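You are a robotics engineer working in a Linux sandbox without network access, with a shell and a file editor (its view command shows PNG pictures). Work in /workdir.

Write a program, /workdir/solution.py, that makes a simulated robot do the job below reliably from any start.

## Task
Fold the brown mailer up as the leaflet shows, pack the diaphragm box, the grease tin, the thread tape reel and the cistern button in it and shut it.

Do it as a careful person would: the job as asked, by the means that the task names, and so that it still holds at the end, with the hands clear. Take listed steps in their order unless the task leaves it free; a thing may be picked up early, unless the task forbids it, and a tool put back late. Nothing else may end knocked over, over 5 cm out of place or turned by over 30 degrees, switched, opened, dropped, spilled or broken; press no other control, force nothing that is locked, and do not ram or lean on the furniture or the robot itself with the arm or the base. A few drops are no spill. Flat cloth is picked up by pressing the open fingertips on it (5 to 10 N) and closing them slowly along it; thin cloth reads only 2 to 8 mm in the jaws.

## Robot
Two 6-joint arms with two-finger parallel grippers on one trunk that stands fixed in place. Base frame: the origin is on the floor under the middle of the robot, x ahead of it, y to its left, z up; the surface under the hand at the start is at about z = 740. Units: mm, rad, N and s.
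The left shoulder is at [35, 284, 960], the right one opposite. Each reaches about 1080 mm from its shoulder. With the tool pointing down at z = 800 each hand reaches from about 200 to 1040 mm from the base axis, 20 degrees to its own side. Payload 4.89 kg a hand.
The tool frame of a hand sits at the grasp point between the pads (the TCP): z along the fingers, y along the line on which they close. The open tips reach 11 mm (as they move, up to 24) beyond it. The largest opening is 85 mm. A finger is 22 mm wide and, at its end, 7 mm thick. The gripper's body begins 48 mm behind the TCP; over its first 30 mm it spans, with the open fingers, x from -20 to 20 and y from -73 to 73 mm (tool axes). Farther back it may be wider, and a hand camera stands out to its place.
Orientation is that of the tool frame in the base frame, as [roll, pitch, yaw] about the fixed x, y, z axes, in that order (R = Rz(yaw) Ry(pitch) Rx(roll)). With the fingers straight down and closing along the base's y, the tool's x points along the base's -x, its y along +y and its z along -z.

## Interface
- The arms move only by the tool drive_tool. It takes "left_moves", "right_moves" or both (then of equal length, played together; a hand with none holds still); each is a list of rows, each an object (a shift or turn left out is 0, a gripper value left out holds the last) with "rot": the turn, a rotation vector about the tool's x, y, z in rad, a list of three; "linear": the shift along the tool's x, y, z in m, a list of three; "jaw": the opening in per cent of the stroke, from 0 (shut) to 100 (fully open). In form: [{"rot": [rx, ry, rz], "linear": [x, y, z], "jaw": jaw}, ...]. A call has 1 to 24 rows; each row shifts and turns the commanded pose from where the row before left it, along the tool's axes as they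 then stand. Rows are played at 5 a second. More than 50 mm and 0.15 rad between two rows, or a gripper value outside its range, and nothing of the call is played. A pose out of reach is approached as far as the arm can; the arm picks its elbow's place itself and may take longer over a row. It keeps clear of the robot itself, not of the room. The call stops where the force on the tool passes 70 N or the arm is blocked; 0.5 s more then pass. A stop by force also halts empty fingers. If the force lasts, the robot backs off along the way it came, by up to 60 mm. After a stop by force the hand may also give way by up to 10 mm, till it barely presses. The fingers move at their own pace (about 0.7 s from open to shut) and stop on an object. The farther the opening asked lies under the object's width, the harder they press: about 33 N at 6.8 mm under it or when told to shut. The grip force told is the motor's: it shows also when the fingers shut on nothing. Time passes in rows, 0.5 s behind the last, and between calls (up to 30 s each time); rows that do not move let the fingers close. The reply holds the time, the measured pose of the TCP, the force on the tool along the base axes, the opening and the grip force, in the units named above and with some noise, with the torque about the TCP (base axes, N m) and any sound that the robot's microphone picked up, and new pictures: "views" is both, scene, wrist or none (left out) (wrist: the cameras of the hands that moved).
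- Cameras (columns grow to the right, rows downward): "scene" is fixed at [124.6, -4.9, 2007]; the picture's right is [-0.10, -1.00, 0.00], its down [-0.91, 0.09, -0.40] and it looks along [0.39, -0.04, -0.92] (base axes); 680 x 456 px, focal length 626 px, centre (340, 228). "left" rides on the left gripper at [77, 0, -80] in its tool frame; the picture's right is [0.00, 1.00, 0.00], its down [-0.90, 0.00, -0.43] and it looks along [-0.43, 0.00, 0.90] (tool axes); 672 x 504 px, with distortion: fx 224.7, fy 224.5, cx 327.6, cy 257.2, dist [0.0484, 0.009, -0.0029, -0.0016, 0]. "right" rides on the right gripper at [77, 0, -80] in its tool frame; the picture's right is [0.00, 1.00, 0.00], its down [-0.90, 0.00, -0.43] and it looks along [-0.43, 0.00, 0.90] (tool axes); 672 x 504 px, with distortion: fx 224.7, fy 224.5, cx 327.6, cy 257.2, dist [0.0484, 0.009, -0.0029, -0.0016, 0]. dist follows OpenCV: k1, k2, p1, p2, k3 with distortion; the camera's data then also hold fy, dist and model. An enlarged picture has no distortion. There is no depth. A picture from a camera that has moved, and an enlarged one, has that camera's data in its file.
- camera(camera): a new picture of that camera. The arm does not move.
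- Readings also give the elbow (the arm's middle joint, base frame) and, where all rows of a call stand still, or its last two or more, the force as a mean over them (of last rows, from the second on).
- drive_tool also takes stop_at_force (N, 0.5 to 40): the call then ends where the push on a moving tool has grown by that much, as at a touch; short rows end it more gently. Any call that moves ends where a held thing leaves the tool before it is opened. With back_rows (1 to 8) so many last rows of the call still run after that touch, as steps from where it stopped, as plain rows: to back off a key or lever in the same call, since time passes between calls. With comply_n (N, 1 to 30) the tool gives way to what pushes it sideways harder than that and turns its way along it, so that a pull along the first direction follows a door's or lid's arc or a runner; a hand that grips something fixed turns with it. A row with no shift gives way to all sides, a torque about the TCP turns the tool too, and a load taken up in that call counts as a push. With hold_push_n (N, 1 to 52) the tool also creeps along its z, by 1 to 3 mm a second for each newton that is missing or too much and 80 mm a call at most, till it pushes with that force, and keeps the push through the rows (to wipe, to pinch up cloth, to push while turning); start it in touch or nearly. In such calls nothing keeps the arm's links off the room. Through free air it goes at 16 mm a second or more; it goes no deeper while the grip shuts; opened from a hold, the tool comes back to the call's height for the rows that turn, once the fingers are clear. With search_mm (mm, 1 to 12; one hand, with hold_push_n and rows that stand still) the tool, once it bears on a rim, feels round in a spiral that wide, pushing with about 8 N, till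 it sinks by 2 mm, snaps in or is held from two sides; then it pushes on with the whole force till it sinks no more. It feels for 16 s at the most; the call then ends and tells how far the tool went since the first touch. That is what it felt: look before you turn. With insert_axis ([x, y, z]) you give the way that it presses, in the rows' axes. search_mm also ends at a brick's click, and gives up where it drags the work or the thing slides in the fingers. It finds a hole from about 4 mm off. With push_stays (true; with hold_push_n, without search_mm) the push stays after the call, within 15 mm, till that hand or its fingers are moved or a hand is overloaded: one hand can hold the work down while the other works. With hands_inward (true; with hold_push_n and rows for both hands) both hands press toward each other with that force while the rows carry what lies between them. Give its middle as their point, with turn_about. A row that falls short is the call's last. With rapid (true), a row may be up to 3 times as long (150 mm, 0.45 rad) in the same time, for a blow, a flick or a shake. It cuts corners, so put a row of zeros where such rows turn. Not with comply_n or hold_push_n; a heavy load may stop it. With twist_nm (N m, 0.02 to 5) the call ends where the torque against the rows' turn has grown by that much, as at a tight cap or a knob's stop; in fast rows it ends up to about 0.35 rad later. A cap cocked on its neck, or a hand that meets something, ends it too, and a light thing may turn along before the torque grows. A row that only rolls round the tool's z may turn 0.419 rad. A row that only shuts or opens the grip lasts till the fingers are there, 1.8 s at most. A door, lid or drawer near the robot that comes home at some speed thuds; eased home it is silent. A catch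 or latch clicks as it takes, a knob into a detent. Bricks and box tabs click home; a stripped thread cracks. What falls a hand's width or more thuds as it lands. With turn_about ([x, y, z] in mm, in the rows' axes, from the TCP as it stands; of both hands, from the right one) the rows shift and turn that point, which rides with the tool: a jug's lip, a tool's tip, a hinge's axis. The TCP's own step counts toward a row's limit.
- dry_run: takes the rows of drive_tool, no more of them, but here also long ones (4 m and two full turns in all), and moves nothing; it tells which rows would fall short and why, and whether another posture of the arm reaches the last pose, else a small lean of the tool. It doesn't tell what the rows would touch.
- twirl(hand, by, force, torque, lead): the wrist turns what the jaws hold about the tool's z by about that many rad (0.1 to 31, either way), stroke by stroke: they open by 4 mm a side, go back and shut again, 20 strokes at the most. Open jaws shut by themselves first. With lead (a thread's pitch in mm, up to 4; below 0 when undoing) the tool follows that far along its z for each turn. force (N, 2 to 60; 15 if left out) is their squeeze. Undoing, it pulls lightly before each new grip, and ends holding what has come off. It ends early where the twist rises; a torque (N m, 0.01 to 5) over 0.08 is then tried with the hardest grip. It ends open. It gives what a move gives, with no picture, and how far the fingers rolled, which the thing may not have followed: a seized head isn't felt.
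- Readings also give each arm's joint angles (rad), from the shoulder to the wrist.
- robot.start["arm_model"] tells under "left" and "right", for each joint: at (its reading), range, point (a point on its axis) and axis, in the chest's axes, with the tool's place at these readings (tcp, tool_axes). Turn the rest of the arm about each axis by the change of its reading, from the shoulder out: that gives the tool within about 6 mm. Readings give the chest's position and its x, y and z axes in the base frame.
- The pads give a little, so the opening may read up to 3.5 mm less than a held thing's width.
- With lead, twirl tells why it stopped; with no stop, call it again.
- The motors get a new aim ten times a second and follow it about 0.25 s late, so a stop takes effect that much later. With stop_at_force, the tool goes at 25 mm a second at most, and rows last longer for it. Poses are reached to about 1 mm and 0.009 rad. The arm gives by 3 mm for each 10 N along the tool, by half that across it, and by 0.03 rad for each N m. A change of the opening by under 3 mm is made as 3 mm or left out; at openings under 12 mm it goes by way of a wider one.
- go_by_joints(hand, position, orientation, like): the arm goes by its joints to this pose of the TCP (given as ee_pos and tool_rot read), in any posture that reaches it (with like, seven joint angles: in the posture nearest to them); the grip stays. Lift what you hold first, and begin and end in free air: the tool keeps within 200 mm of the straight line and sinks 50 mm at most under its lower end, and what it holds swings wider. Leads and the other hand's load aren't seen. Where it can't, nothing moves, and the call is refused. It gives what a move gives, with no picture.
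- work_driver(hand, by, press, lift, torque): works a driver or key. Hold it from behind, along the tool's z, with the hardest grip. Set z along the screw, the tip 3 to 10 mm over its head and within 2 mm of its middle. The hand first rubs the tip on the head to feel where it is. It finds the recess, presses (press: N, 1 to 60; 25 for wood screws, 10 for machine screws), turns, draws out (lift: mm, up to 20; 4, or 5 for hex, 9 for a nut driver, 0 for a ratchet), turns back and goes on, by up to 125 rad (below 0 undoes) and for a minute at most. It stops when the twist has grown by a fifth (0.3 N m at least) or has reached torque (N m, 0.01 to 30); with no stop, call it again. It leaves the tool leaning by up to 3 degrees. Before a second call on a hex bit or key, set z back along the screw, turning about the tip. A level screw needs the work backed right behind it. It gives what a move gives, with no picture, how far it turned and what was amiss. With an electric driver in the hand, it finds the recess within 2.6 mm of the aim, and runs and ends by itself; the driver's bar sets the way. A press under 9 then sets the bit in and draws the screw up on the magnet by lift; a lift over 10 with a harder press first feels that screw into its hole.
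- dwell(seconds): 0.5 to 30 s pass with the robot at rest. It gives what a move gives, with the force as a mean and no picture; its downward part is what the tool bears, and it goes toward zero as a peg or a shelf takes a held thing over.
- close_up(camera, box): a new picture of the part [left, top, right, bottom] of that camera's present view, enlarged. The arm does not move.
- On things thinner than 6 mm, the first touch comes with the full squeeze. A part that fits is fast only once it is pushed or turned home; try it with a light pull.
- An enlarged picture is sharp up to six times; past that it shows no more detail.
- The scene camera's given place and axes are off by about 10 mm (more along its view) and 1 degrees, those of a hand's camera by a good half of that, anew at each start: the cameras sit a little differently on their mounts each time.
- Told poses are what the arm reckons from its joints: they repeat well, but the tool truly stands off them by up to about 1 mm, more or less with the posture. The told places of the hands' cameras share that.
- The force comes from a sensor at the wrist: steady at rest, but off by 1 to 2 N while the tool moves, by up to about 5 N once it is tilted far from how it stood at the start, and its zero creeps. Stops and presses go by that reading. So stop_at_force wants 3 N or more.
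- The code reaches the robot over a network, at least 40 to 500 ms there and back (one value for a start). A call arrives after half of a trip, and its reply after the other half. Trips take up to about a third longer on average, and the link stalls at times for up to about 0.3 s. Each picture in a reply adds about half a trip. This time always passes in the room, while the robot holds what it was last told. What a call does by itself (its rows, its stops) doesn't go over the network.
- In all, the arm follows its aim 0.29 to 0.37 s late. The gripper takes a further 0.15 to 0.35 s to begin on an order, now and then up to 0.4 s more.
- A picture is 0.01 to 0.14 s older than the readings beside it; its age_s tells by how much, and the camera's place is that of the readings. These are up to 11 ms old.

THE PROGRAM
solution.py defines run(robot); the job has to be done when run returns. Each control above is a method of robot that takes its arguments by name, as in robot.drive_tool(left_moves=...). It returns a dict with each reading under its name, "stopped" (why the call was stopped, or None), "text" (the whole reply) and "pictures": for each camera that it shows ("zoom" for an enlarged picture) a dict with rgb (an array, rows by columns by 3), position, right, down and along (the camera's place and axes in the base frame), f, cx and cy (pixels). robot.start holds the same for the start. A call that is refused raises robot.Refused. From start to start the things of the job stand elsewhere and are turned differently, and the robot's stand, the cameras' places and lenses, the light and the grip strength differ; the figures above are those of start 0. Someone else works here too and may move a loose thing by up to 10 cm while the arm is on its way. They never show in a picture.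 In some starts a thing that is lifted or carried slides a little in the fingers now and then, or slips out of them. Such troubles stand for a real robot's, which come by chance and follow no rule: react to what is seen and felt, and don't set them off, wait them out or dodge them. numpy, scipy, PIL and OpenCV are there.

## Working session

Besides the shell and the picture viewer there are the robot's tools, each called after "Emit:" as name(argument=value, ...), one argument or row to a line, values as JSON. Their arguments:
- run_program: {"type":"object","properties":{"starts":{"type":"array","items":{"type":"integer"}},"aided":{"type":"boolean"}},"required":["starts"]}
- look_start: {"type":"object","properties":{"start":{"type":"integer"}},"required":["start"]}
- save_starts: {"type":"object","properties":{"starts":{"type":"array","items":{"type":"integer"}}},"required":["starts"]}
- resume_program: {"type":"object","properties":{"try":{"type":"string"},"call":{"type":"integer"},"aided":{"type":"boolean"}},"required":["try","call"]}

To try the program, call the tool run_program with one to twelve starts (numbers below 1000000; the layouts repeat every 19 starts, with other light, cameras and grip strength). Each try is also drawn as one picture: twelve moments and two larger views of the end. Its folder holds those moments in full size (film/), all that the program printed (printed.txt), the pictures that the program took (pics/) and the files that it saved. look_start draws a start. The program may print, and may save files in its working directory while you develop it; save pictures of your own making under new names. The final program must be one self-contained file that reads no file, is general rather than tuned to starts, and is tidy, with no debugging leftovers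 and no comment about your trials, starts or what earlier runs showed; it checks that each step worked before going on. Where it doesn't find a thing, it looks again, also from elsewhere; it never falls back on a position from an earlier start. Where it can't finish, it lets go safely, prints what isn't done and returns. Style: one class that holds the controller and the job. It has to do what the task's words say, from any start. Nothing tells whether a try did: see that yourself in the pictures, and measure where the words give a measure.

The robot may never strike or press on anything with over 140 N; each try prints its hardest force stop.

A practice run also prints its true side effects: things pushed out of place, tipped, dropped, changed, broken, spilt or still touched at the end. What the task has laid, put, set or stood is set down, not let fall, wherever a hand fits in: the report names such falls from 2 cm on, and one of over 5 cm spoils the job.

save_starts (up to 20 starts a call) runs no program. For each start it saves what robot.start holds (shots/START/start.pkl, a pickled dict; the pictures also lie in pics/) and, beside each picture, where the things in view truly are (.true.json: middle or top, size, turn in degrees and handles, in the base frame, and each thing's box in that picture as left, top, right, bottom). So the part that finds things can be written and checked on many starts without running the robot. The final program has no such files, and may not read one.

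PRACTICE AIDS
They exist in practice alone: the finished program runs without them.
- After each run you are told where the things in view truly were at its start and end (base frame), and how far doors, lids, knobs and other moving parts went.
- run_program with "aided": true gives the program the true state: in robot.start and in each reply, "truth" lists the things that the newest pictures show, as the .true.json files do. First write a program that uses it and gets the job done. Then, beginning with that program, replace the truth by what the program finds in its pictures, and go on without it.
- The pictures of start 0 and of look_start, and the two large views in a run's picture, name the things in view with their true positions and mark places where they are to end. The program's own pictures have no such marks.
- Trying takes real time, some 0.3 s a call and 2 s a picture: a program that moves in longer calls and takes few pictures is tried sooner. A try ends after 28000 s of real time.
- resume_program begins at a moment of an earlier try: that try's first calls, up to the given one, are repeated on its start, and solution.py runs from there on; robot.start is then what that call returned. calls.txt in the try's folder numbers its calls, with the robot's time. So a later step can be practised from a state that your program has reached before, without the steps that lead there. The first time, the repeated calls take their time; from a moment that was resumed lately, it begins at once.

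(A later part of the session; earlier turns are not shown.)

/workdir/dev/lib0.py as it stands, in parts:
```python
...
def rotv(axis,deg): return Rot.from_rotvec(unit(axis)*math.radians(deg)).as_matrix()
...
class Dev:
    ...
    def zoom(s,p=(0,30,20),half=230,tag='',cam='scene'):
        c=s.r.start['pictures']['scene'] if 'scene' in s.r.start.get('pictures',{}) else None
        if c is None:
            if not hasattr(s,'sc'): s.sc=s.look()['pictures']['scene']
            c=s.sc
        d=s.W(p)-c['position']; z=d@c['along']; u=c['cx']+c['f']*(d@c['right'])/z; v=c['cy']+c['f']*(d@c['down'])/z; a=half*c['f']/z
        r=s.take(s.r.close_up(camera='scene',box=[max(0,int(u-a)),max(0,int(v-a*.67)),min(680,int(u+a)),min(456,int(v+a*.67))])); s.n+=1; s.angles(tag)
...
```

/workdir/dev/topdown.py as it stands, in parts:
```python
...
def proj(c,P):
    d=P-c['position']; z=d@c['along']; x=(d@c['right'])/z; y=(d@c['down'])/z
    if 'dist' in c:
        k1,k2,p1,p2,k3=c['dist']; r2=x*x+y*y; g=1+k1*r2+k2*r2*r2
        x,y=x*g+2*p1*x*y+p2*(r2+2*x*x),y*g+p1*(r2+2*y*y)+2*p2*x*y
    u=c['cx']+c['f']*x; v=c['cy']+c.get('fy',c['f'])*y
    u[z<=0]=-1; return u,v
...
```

```bash
cd /workdir
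cat > /tmp/t.py <<'E'
import sys,json,glob;sys.path.insert(0,'dev')
from lib0 import *; from topdown import proj; import cv2
S=0.25
xs=np.arange(-10,215,S); ys=np.arange(270,-115,-S)
X,Y=np.meshgrid(xs,ys); MR=rotv([0,0,1],-69)
fs=sorted(glob.glob('runs/015_start9/pics/*zoom.png'))[:3]
out=np.zeros(X.shape+(3,),np.uint8)
def rect(f,a,X,Y):
    c={k:np.array(v) for k,v in json.load(open(f[:-3]+'json')).items()}
    MR=rotv([0,0,1],-69+a[2]); P=np.stack([X*a[3],Y*a[3],np.full_like(X,3)],-1)@MR.T+[571+a[0],46+a[1],740]
    u,v=proj(c,P); return cv2.remap(cv2.imread(f),u.astype('f4'),v.astype('f4'),cv2.INTER_LINEAR)
# find the camera offset by left-right symmetry and the known front edge / flap end
X2,Y2=np.meshgrid(np.arange(-230,230,1.),np.arange(290,-140,-1.))
def full(a,X,Y):
    o=np.zeros(X.shape+(3,),np.uint8)
    for f in fs:
        im=rect(f,a,X,Y); m=cv2.erode((im.min(2)>0).astype('u1'),np.ones((5,5)))>0; o[m]=im[m]
    return o
def sc(im): im=im.astype('f4'); return np.clip((im[...,2]-im[...,0])/(im.sum(2)+1)*8,0,1)
from scipy.optimize import minimize
def cost(a):
    m=sc(full([a[0],0,0,1] if 0 else [a[0]*.358,-a[0]*.934,a[1],1],X2,Y2)); return np.abs(m[:,1:]-m[:,1:][:,::-1]).sum()
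r=minimize(cost,[0,0],method='Nelder-Mead',options=dict(initial_simplex=[[0,0],[8,0],[0,1]])); a=r.x; print(a)
a=[a[0]*.358,-a[0]*.934,a[1],1]
m=sc(full(a,X2,Y2))[:,230+30:230+50].mean(1); yy=Y2[m>.5,0]; print(yy.max(),yy.min(),m.sum())
k=m.sum()/359.5; mid=(m*Y2[:,0]).sum()/m.sum(); dy=mid-k*75.3; print(k,dy)
a=[a[0]+dy*.934,a[1]+dy*.358,a[2],k]
out=cv2.convertScaleAbs(full(a,X,Y),alpha=1.4)
for x in range(0,215,10):
    u=int((x+10)/S)
    for y in range(-110,270,10): cv2.circle(out,(u,int((270-y)/S)),2 if x%50==0 and y%50==0 else 1,(255,255,0) if x%50==0 or y%50==0 else (255,0,0),-1)
    if x%20==0: cv2.putText(out,str(x),(u-10,12),0,.45,(0,255,255))
for y in range(-100,270,20): cv2.putText(out,str(y),(0,int((270-y)/S)+4),0,.45,(0,255,255))
cv2.imwrite('/tmp/o.png',out)
mm=(sc(out if 0 else full(a,X,Y))>.5).astype('u1'); cs,_=cv2.findContours(mm,cv2.RETR_EXTERNAL,cv2.CHAIN_APPROX_NONE); c=max(cs,key=cv2.contourArea)
print([(round(float(xs[u]),1),round(float(ys[v]),1)) for u,v in cv2.approxPolyDP(c,2.2,True)[:,0]])
E
python3 /tmp/t.py
```

```text
[-14.07028614   0.16023061]
263.0 -97.0 360.13773
1.001774 7.728198885939648
[(-10.0, 255.8), (-10.0, 59.5), (-9.0, 59.0), (-10.0, 58.0), (-10.0, -102.2), (-9.2, -99.2), (-5.0, -95.2), (-0.8, -94.0), (5.0, -95.0), (9.5, -99.2), (11.8, -104.8), (90.2, -104.5), (92.2, -102.5), (116.8, -100.8), (141.8, -86.2), (142.0, -66.8), (141.2, -63.2), (137.5, -60.0), (91.5, -60.0), (90.8, -58.5), (93.8, -57.2), (99.8, -58.8), (140.5, -58.5), (141.5, -58.0), (141.8, -55.2), (142.8, -54.2), (192.8, -51.0), (193.2, -42.0), (196.2, -38.2), (196.2, -21.5), (193.2, -18.5), (193.2, 16.5), (193.8, 18.2), (196.2, 20.8), (196.0, 38.2), (193.2, 41.0), (193.2, 44.8), (176.0, 51.5), (142.8, 53.0), (141.8, 54.0), (141.5, 57.0), (137.0, 57.8), (99.8, 58.0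), (94.5, 56.2), (90.5, 57.5), (91.5, 59.0), (137.0, 58.8), (141.8, 63.8), (142.0, 65.8), (135.5, 68.5), (141.8, 82.2), (142.0, 84.8), (141.0, 86.5), (117.0, 100.0), (91.5, 101.8), (89.2, 104.5), (83.8, 104.8), (82.8, 105.5), (83.5, 106.8), (88.2, 107.8), (94.0, 111.2), (100.8, 117.8), (107.5, 127.0), (114.0, 138.5), (120.0, 151.5), (120.8, 160.0), (120.5, 192.8), (115.0, 195.5), (83.0, 207.0), (82.5, 213.0), (81.0, 214.2), (78.0, 214.2), (77.0, 215.2), (77.2, 233.5), (75.5, 242.0), (71.2, 248.5), (64.0, 253.8), (55.8, 255.5)]
```

View /tmp/o.png

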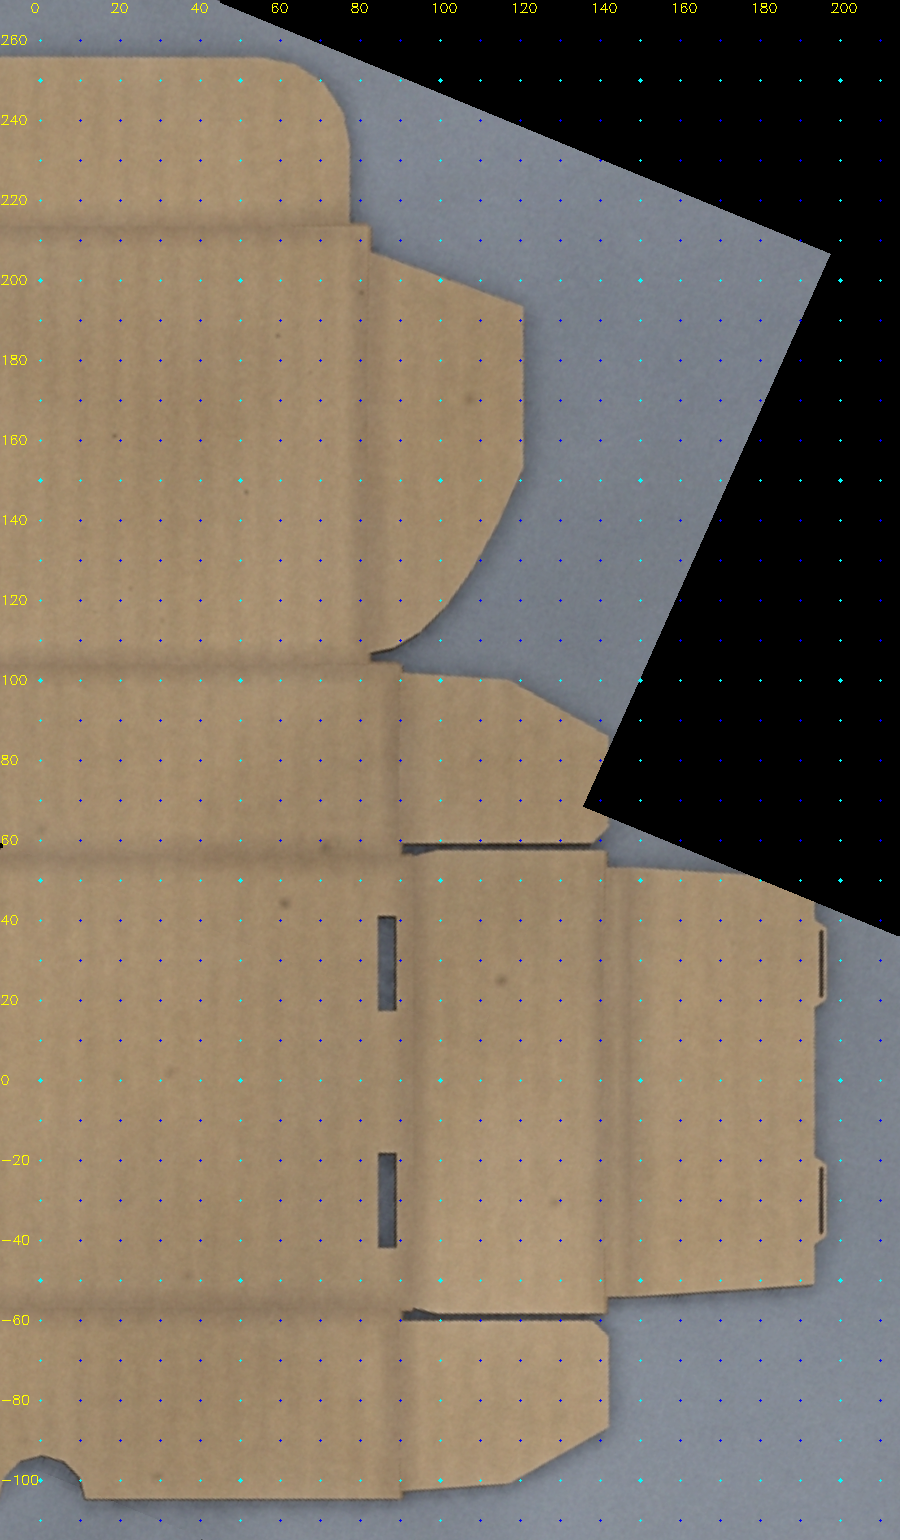

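```bash
cd /workdir; ls -la . dev runs; cat dev/lib0.py
```

```text
.:
total 40
drwxr-xr-x  7 agent agent 4096 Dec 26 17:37 .
drwxr-xr-x 22 root  root  4096 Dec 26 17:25 ..
drwxr-xr-x  2 agent agent 4096 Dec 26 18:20 dev
drwxr-xr-x  2 agent agent 4096 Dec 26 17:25 pics
drwxr-xr-x 16 agent agent 4096 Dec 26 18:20 runs
drwxr-xr-x 21 agent agent 4096 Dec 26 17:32 shots
-rw-r--r--  1 agent agent 7215 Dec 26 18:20 solution.py
drwxr-xr-x  3 agent agent 4096 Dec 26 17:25 start0

dev:
total 56
drwxr-xr-x 2 agent agent 4096 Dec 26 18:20 .
drwxr-xr-x 7 agent agent 4096 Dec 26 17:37 ..
-rw-r--r-- 1 agent agent  895 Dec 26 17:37 e1.py
-rw-r--r-- 1 agent agent 1174 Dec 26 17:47 e2.py
-rw-r--r-- 1 agent agent  799 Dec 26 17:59 e3.py
-rw-r--r-- 1 agent agent 1761 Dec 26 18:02 e4.py
-rw-r--r-- 1 agent agent 1155 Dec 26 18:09 e5.py
-rw-r--r-- 1 agent agent 2178 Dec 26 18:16 e6.py
-rw-r--r-- 1 agent agent 1969 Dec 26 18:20 e7.py
-rw-r--r-- 1 agent agent  828 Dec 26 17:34 geom.py
-rw-r--r-- 1 agent agent 1198 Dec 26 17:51 kin.py
-rw-r--r-- 1 agent agent 5246 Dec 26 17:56 lib0.py
-rw-r--r-- 1 agent agent 1247 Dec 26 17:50 topdown.py

runs:
total 64
drwxr-xr-x 16 agent agent 4096 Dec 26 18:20 .
drwxr-xr-x  7 agent agent 4096 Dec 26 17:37 ..
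drwxr-xr-x  4 agent agent 4096 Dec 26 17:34 002_start0
drwxr-xr-x  4 agent agent 4096 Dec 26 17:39 003_start12
drwxr-xr-x  4 agent agent 4096 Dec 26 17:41 004_start9
drwxr-xr-x  4 agent agent 4096 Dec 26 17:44 005_start9
drwxr-xr-x  4 agent agent 4096 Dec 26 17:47 006_start9
drwxr-xr-x  4 agent agent 4096 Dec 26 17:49 007_start9
drwxr-xr-x  4 agent agent 4096 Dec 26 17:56 008_start14
drwxr-xr-x  4 agent agent 4096 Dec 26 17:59 009_start14
drwxr-xr-x  4 agent agent 4096 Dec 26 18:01 010_start14
drwxr-xr-x  4 agent agent 4096 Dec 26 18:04 011_start6
drwxr-xr-x  4 agent agent 4096 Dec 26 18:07 012_start8
drwxr-xr-x  4 agent agent 4096 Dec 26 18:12 013_start8
drwxr-xr-x  4 agent agent 4096 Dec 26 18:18 014_start11
drwxr-xr-x  4 agent agent 4096 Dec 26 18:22 015_start9
import numpy as np, math, json
from scipy.spatial.transform import Rotation as Rot
TZ=740.0
def unit(v):
    v=np.asarray(v,float); return v/np.linalg.norm(v)
def rotv(axis,deg): return Rot.from_rotvec(unit(axis)*math.radians(deg)).as_matrix()
def frame(z,x):
    z=unit(z); x=np.asarray(x,float); x=unit(x-z*(x@z)); return np.column_stack([x,np.cross(z,x),z])
def tip_len(w):
    y=w/2-5.7
    return math.sqrt(57.5**2-y*y)-44+11
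class Dev:
    def __init__(s,robot):
        s.r=robot; s.last=robot.start; s.cmd={}; s.jaw={}; s.n=0; s.T={}
        for h in('left','right'):
            s.cmd[h]=s.pose(h); s.jaw[h]=s.last[h+'_grip_width']
        s.take(robot.start)
    def take(s,r):
        if 'left_ee_pos' in r: s.last=r
        if r.get('truth'):
            tr=r['truth']; tr=tr['things'] if isinstance(tr,dict) else tr
            s.T={t['name'].replace('brown mailer ',''):t for t in tr}
        return r
    def pose(s,h):
        return np.array(s.last[h+'_ee_pos'],float),Rot.from_euler('xyz',s.last[h+'_tool_rot']).as_matrix()
    def setM(s):
        m=s.T['brown mailer']; s.MR=rotv([0,0,1],m['yaw']); s.Mp=np.array([m['centre'][0],m['centre'][1],TZ])
    def W(s,p): return s.Mp+s.MR@np.asarray(p,float)
    def L(s,p): return s.MR.T@(np.asarray(p,float)-s.Mp)
    def tipPose(s,p,z,x,w=0):
        R=s.MR@frame(z,x); return s.W(p)-R[:,2]*tip_len(w),R
    def play(s,paths,step=45,turn=0.14,quiet=False,**kw):
        """paths: hand -> list of (p,R[,jaw mm])"""
        n=max(len(v) for v in paths.values()); rows={h:[] for h in paths}; poses={h:[] for h in paths}
        cur={h:s.cmd[h] for h in paths}
        for i in range(n):
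            k=1
            for h,v in paths.items():
                w=v[min(i,len(v)-1)]
                k=max(k,math.ceil(np.linalg.norm(w[0]-cur[h][0])/step),math.ceil(Rot.from_matrix(cur[h][1].T@w[1]).magnitude()/turn))
            for h,v in paths.items():
                w=v[min(i,len(v)-1)]; p0,R0=cur[h]; rv=Rot.from_matrix(R0.T@w[1]).as_rotvec(); pp,Rp=p0,R0
                for j in range(1,k+1):
                    p=p0+(w[0]-p0)*j/k; R=R0@Rot.from_rotvec(rv*j/k).as_matrix()
                    row={'linear':(Rp.T@(p-pp)/1000).tolist(),'rot':(rv/k).tolist()}
                    if len(w)>2 and w[2] is not None:
                        row['jaw']=float(np.clip(w[2]/85*100,0,100)); s.jaw[h]=w[2]
                    rows[h].append(row); poses[h].append((p,R)); pp,Rp=p,R
                cur[h]=(pp,Rp)
        N=len(next(iter(rows.values())))
        for a in range(0,N,24):
            r=s.take(s.r.drive_tool(**{h+'_moves':rows[h][a:a+24] for h in paths},**kw)); s.n+=1
            for h in paths:
                s.cmd[h]=s.pose(h) if (r['stopped'] or 'hold_push_n' in kw or 'comply_n' in kw) else poses[h][min(a+24,N)-1]
            if r['stopped']:
                if 'as much as was asked' not in r['stopped']: print('  #',s.n,'STOP',r['stopped'][:200])
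                break
            ex=[l for l in r['text'].split('\n') if not l.startswith(('clock','left_','right_','chest','left joints','right joints'))]
            if ex:
                print('  #',s.n,'TEXT',' '.join(ex)[:300])
                for h in paths:
                    if np.linalg.norm(s.cmd[h][0]-s.pose(h)[0])>12 or Rot.from_matrix(s.cmd[h][1].T@s.pose(h)[1]).magnitude()>.05: s.cmd[h]=s.pose(h)
        if not quiet:
            for h in paths: s.show(h)
        return r
    def dry(s,h,pose):
        p0,R0=s.cmd[h]
        r=s.r.dry_run(**{h+'_moves':[{'linear':(R0.T@(pose[0]-p0)/1000).tolist(),'rot':Rot.from_matrix(R0.T@pose[1]).as_rotvec().tolist()}]}); s.n+=1
        print('  dry',r['text'][:400]); return r
    def show(s,h,tag=''):
        p,R=s.pose(h); w=s.last[h+'_grip_width']
        print(f"  #{s.n} t={s.last['clock']:.1f} {h[0]} tip",np.round(s.L(p+R[:,2]*tip_len(w)),1),'err',np.round(s.MR.T@(p-s.cmd[h][0]),1),f'{np.degrees(Rot.from_matrix(R.T@s.cmd[h][1]).magnitude()):.1f}','F',np.round(s.MR.T@np.array(s.last[h+'_force']),1),'w',w,s.last.get('sound') or '',tag)
    def go(s,h,pose,jaw=None,**kw): return s.play({h:[(pose[0],pose[1],jaw)]},**kw)
    def shift(s,h,d,**kw): return s.go(h,(s.cmd[h][0]+s.MR@np.asarray(d,float),s.cmd[h][1]),**kw)
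    def look(s,cam='scene',tag=''):
        r=s.take(s.r.camera(camera=cam)); s.n+=1; s.angles(tag); return r
    def zoom(s,p=(0,30,20),half=230,tag='',cam='scene'):
        c=s.r.start['pictures']['scene'] if 'scene' in s.r.start.get('pictures',{}) else None
        if c is None:
            if not hasattr(s,'sc'): s.sc=s.look()['pictures']['scene']
            c=s.sc
        d=s.W(p)-c['position']; z=d@c['along']; u=c['cx']+c['f']*(d@c['right'])/z; v=c['cy']+c['f']*(d@c['down'])/z; a=half*c['f']/z
        r=s.take(s.r.close_up(camera='scene',box=[max(0,int(u-a)),max(0,int(v-a*.67)),min(680,int(u+a)),min(456,int(v+a*.67))])); s.n+=1; s.angles(tag)
    def angles(s,tag=''):
        m=s.T.get('brown mailer')
        ab=lambda n:''.join(w[0] for w in n.split()).upper() if ' ' in n else n
        print(f'  #{s.n} [{tag}]',(m['centre'],m['yaw'],m['tilt']) if m else '',' '.join(f"{ab(n)}={t['now']:.0f}" for n,t in sorted(s.T.items()) if abs(t.get('now',0))>.5))
    def dwell(s,t): s.take(s.r.dwell(seconds=t)); s.n+=1
```

View /workdir/start0/pics/000_scene.png

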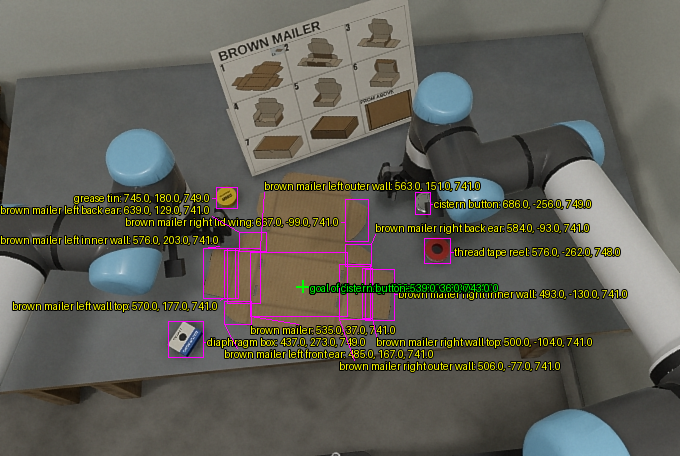

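```bash
cd /workdir; ls runs/002_start0/pics runs/013_start8/pics pics; cat dev/kin.py dev/topdown.py dev/geom.py; cat shots/0/pics/000_scene.true.json | head -c 6000
```

```text
pics:

runs/002_start0/pics:
000_left.json
000_left.png
000_right.json
000_right.png
000_scene.json
000_scene.png
001_zoom.json
001_zoom.png
002_zoom.json
002_zoom.png
003_zoom.json
003_zoom.png
004_zoom.json
004_zoom.png
005_zoom.json
005_zoom.png
006_zoom.json
006_zoom.png
007_zoom.json
007_zoom.png
008_zoom.json
008_zoom.png
009_zoom.json
009_zoom.png
010_zoom.json
010_zoom.png

runs/013_start8/pics:
028_right.json
028_right.png
029_right.json
029_right.png
037_right.json
037_right.png
039_right.json
039_right.png
042_right.json
042_right.png
044_right.json
044_right.png
047_right.json
047_right.png
049_right.json
049_right.png
052_right.json
052_right.png
054_right.json
054_right.png
057_right.json
057_right.png
061_right.json
061_right.png
063_right.json
063_right.png
066_scene.json
066_scene.png
067_zoom.json
067_zoom.png
import pickle,numpy as np
from scipy.spatial.transform import Rotation as Rot
class Arm:
    def __init__(s,m):
        k=[0,1,3,4,5,6]; s.at=np.array(m['at'])[k]; s.rng=np.array(m['range'])[k]
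        s.pt=np.array(m['point'])[k]+[0,0,960]; s.ax=np.array(m['axis'])[k]; s.ax/=np.linalg.norm(s.ax,axis=1)[:,None]
        s.tcp=np.array(m['tcp'])+[0,0,960]; s.R0=np.array(m['tool_axes']).T
    def fk(s,q):
        R=np.eye(3);t=np.zeros(3);P=[];A=[]
        for i in range(6):
            P.append(R@s.pt[i]+t);A.append(R@s.ax[i])
            Q=Rot.from_rotvec(s.ax[i]*(q[i]-s.at[i])).as_matrix()
            t=R@(s.pt[i]-Q@s.pt[i])+t;R=R@Q
        return R@s.tcp+t,R@s.R0,np.array(P),np.array(A)
    def ik(s,p,R,q,it=60):
        q=q.copy()
        for _ in range(it):
            pp,RR,P,A=s.fk(q); e=np.r_[(p-pp)/300,Rot.from_matrix(R@RR.T).as_rotvec()]
            if np.linalg.norm(e)<1e-4: break
            J=np.vstack([np.cross(A,pp-P).T/300,A.T]); dq=J.T@np.linalg.solve(J@J.T+1e-4*np.eye(6),e)
            q+=dq*min(1,.2/np.abs(dq).max())
        return q,np.linalg.norm(e)
st=pickle.load(open('/workdir/shots/0/start.pkl','rb'))
ARM={h:Arm(st['arm_model'][h]) for h in('left','right')}
import pickle,numpy as np,cv2
def proj(c,P):
    d=P-c['position']; z=d@c['along']; x=(d@c['right'])/z; y=(d@c['down'])/z
    if 'dist' in c:
        k1,k2,p1,p2,k3=c['dist']; r2=x*x+y*y; g=1+k1*r2+k2*r2*r2
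        x,y=x*g+2*p1*x*y+p2*(r2+2*x*x),y*g+p1*(r2+2*y*y)+2*p2*x*y
    u=c['cx']+c['f']*x; v=c['cy']+c.get('fy',c['f'])*y
    u[z<=0]=-1; return u,v
if __name__=='__main__':
    S=3.5; xs=np.arange(1300,300,-S); ys=np.arange(700,-700,-S)
    X,Y=np.meshgrid(xs,ys,indexing='ij'); P=np.stack([X,Y,np.full_like(X,740)],-1)
    ims=[]
    for s in range(19):
        c=pickle.load(open(f'shots/{s}/start.pkl','rb'))['pictures']['scene']
        u,v=proj(c,P); im=cv2.remap(c['rgb'],u.astype('f4'),v.astype('f4'),cv2.INTER_LINEAR)[...,::-1].copy()
        for x in range(400,1300,200): cv2.line(im,(0,int((1300-x)/S)),(12,int((1300-x)/S)),(0,255,255)); cv2.putText(im,str(x),(12,int((1300-x)/S)+4),0,.35,(0,255,255))
        for x in range(400,1300,200):
            for y in range(-600,700,200): cv2.circle(im,(int((700-y)/S),int((1300-x)/S)),1,(0,255,255))
        cv2.putText(im,str(s),(360,20),0,.7,(0,255,0),2); ims.append(im)
    ims.append(ims[0]*0)
    cv2.imwrite('/tmp/td.png',np.vstack([np.hstack(ims[i*5:i*5+5]) for i in range(4)]))
import json,numpy as np,collections
acc=collections.defaultdict(list)
for s in range(19):
    th={}
    for c in ['scene','left','right']:
        for t in json.load(open(f'shots/{s}/pics/000_{c}.true.json'))['things']:
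            th[t['name']]=t
    m=th['brown mailer'];a=np.radians(m['yaw']);R=np.array([[np.cos(a),-np.sin(a),0],[np.sin(a),np.cos(a),0],[0,0,1]])
    c=np.array(m['centre']);c[2]=740
    for n,t in th.items():
        if 'pivot' in t:
            for k in ['centre','pivot']:
                acc[n,k].append(R.T@(np.array(t[k])-c))
            acc[n,'axis'].append(R.T@np.array(t['axis']))
            if 'handles' in t: acc[n,'h'].append(R.T@(np.array(t['handles'][0])-c))
            acc[n,'so'].append(t['shut_open'])
for k in sorted(acc): print(k[0][13:],k[1],len(acc[k]),np.round(np.mean(acc[k],0),1))
{"time_s": 0.0, "things": [{"name": "brown mailer", "centre": [535.0, 37.0, 741.0], "size": [186.0, 113.0, 3.0], "yaw": -104.0, "tilt": 0, "foot_top_z": [740.0, 743.0], "box": [250, 252, 347, 316]}, {"name": "diaphragm box", "centre": [437.0, 273.0, 749.0], "size": [56.0, 44.0, 19.0], "yaw": 145.0, "tilt": 0, "foot_top_z": [740.0, 759.0], "box": [168, 321, 203, 357]}, {"name": "brown mailer inside", "top": [539.0, 36.0, 743.0], "size": [142.0, 86.0], "yaw": -104.0}, {"name": "grease tin", "centre": [745.0, 180.0, 749.0], "size": [45.0, 45.0, 19.0], "yaw": -62.0, "tilt": 0, "foot_top_z": [740.0, 759.0], "box": [216, 187, 237, 208]}, {"name": "thread tape reel", "centre": [576.0, -262.0, 748.0], "size": [52.0, 52.0, 17.0], "yaw": -103.0, "tilt": 0, "foot_top_z": [740.0, 757.0], "box": [424, 238, 450, 263]}, {"name": "cistern button", "centre": [686.0, -256.0, 749.0], "size": [50.0, 50.0, 19.0], "yaw": -88.0, "tilt": 0, "foot_top_z": [740.0, 759.0], "box": [415, 192, 430, 214]}, {"name": "brown mailer right back ear", "centre": [584.0, -93.0, 741.0], "handles": [[575.0, -112.0, 741.0]], "moves": "turns", "axis": [-0.97, 0.24, 0.0], "pivot": [592.0, -70.0, 741.0], "now": 0.0, "shut_open":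 [90.0, 0.0], "box": [345, 244, 371, 266]}, {"name": "brown mailer right inner wall", "centre": [493.0, -130.0, 741.0], "handles": [[489.0, -145.0, 741.0]], "moves": "turns", "axis": [-0.97, 0.24, 0.0], "pivot": [499.0, -107.0, 741.0], "now": 0.0, "shut_open": [90.0, 0.0], "box": [365, 269, 394, 320]}, {"name": "brown mailer right lid wing", "centre": [667.0, -99.0, 741.0], "handles": [[676.0, -115.0, 741.0]], "moves": "turns", "axis": [-0.97, 0.24, 0.0], "pivot": [668.0, -81.0, 741.0], "now": 0.0, "shut_open": [90.0, 0.0], "box": [345, 199, 368, 241]}, {"name": "brown mailer right wall top", "centre": [500.0, -104.0, 741.0], "moves": "turns", "axis": [-0.97, 0.24, 0.0], "pivot": [500.0, -100.0, 741.0], "now": 0.0, "shut_open": [90.0, 0.0], "box": [362, 268, 372, 318]}, {"name": "brown mailer left wall top", "centre": [570.0, 177.0, 741.0], "moves": "turns", "axis": [0.97, -0.24, 0.0], "pivot": [569.0, 174.0, 741.0], "now": 0.0, "shut_open": [90.0, 0.0], "box": [224, 250, 238, 298]}, {"name": "brown mailer left front ear", "centre": [485.0, 167.0, 741.0], "handles": [[494.0, 185.0, 741.0]], "moves": "turns", "axis": [0.97, -0.24, 0.0], "pivot": [478.0, 144.0, 741.0], "now": -0.0, "shut_open": [90.0, 0.0], "box": [224, 301, 251, 324]}, {"name": "brown mailer left inner wall", "centre": [576.0, 203.0, 741.0], "handles": [[580.0, 219.0, 741.0]], "moves": "turns", "axis": [0.97, -0.24, 0.0], "pivot": [571.0, 180.0, 741.0], "now": 0.0, "shut_open": [90.0, 0.0], "box": [203, 248, 235, 298]}, {"name": "brown mailer left outer wall", "centre": [563.0, 151.0, 741.0], "moves": "turns", "axis": [0.97, -0.24, 0.0], "pivot": [557.0, 127.0, 741.0], "now": 0.0, "shut_open": [90.0, 0.0], "box": [227, 248, 260, 303]}, {"name": "brown mailer right outer wall", "centre": [506.0, -77.0, 741.0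], "moves": "turns", "axis": [-0.97, 0.24, 0.0], "pivot": [512.0, -54.0, 741.0], "now": 0.0, "shut_open": [90.0, 0.0], "box": [339, 264, 370, 319]}, {"name": "brown mailer left back ear", "centre": [639.0, 129.0, 741.0], "handles": [[640.0, 149.0, 741.0]], "moves": "turns", "axis": [0.97, -0.24, 0.0], "pivot": [635.0, 104.0, 741.0], "now": 0.0, "shut_open": [90.0, 0.0], "box": [239, 232, 266, 251]}]}
```

```bash
cd /workdir; python3 -c "
import cv2,numpy as np
ims=[cv2.imread(f'runs/002_start0/pics/{i:03d}_zoom.png') for i in range(1,11)]
print([i.shape for i in ims])
ims=[cv2.resize(i,(560,380)) for i in ims]
cv2.imwrite('/tmp/a.png',np.vstack([np.hstack(ims[0:3]),np.hstack(ims[3:6]),np.hstack(ims[6:9])]))
"
```

```text
[(456, 680, 3), (456, 680, 3), (456, 680, 3), (456, 680, 3), (456, 680, 3), (456, 680, 3), (456, 680, 3), (456, 680, 3), (456, 680, 3), (456, 680, 3)]
```

View /tmp/a.png

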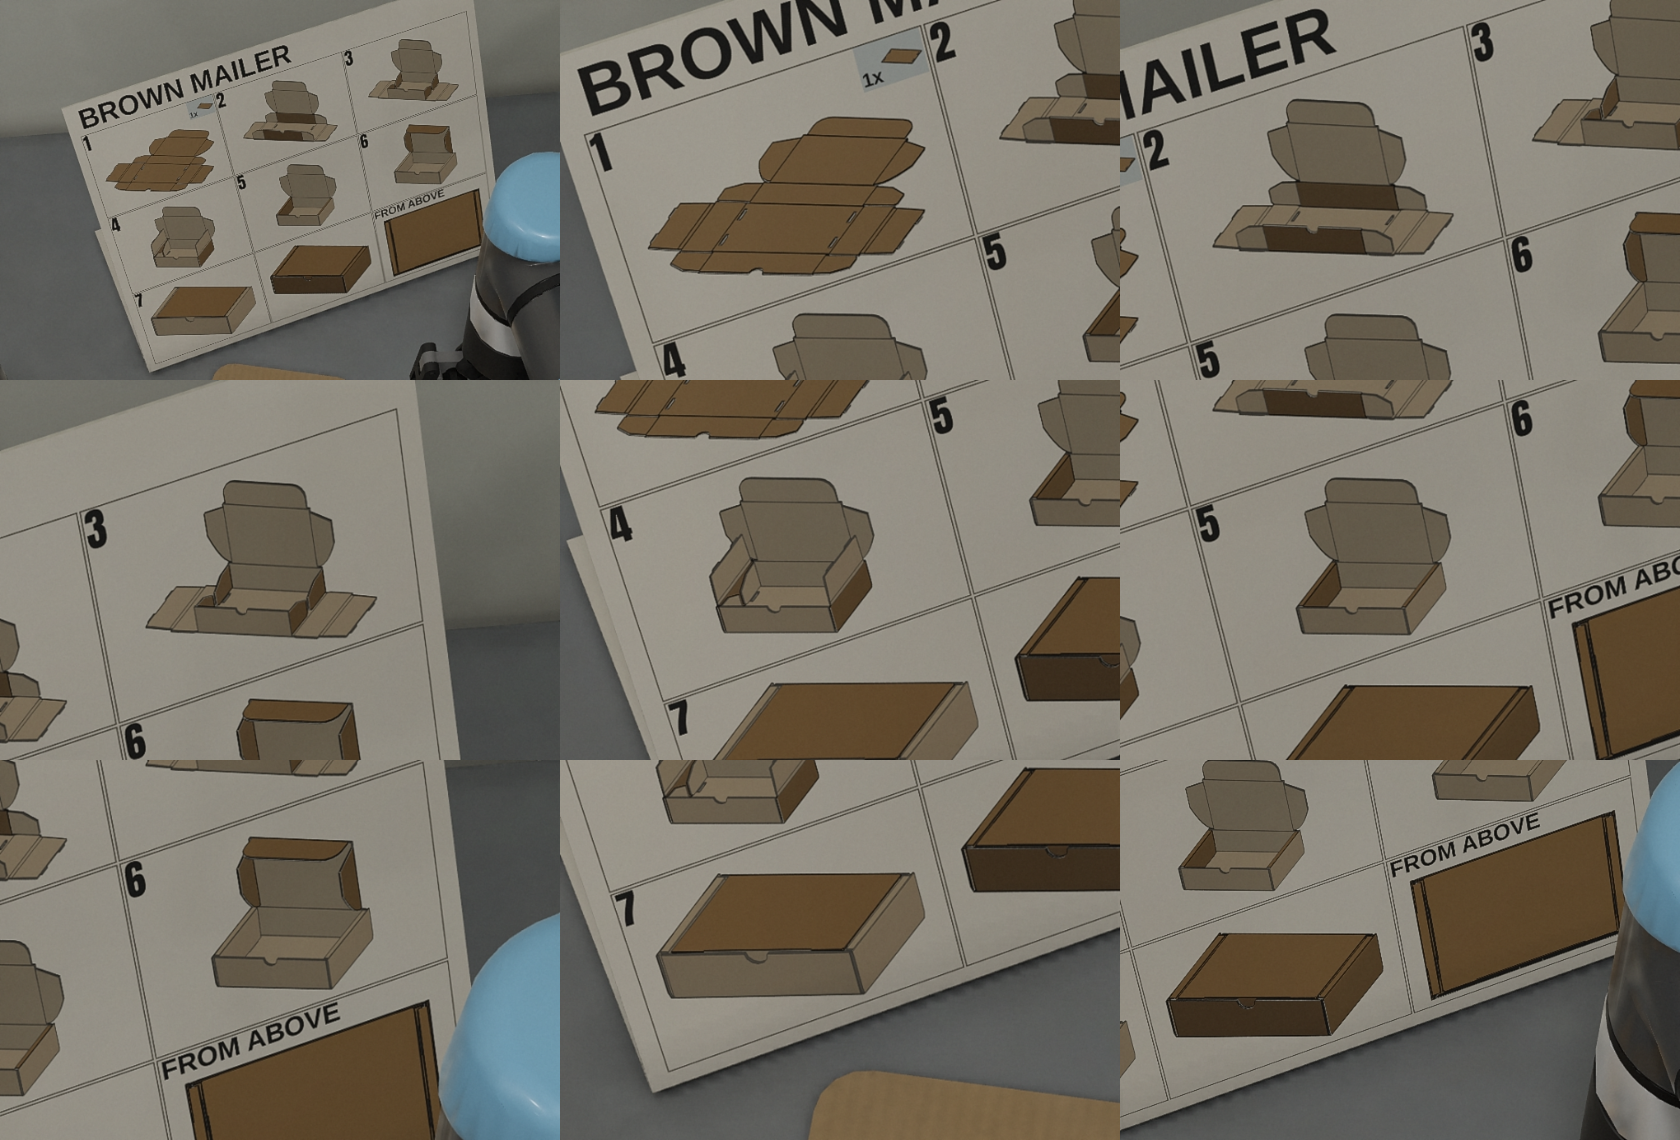

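View /tmp/f.png

```text
The path /tmp/f.png does not exist. Please provide a valid path.
```

```bash
cd /workdir; sed -i "s/for x in np.ravel(v))/for u in v for x in np.ravel(u))/" dev/sim.py; python3 dev/sim.py
```

```text
[] t=2.9 (56.4,3.1,-0.1) yaw -90.0 tilt 0.3 | FW=90 BW=92 lid=-3 RFE=65 RBE=65 RLW=-3 | F [0. 0. 0.] [  2.3 -27.   74.6] | R.link>right_lid_wing:68
0.3586916923522949 0
0.4385559558868408
```

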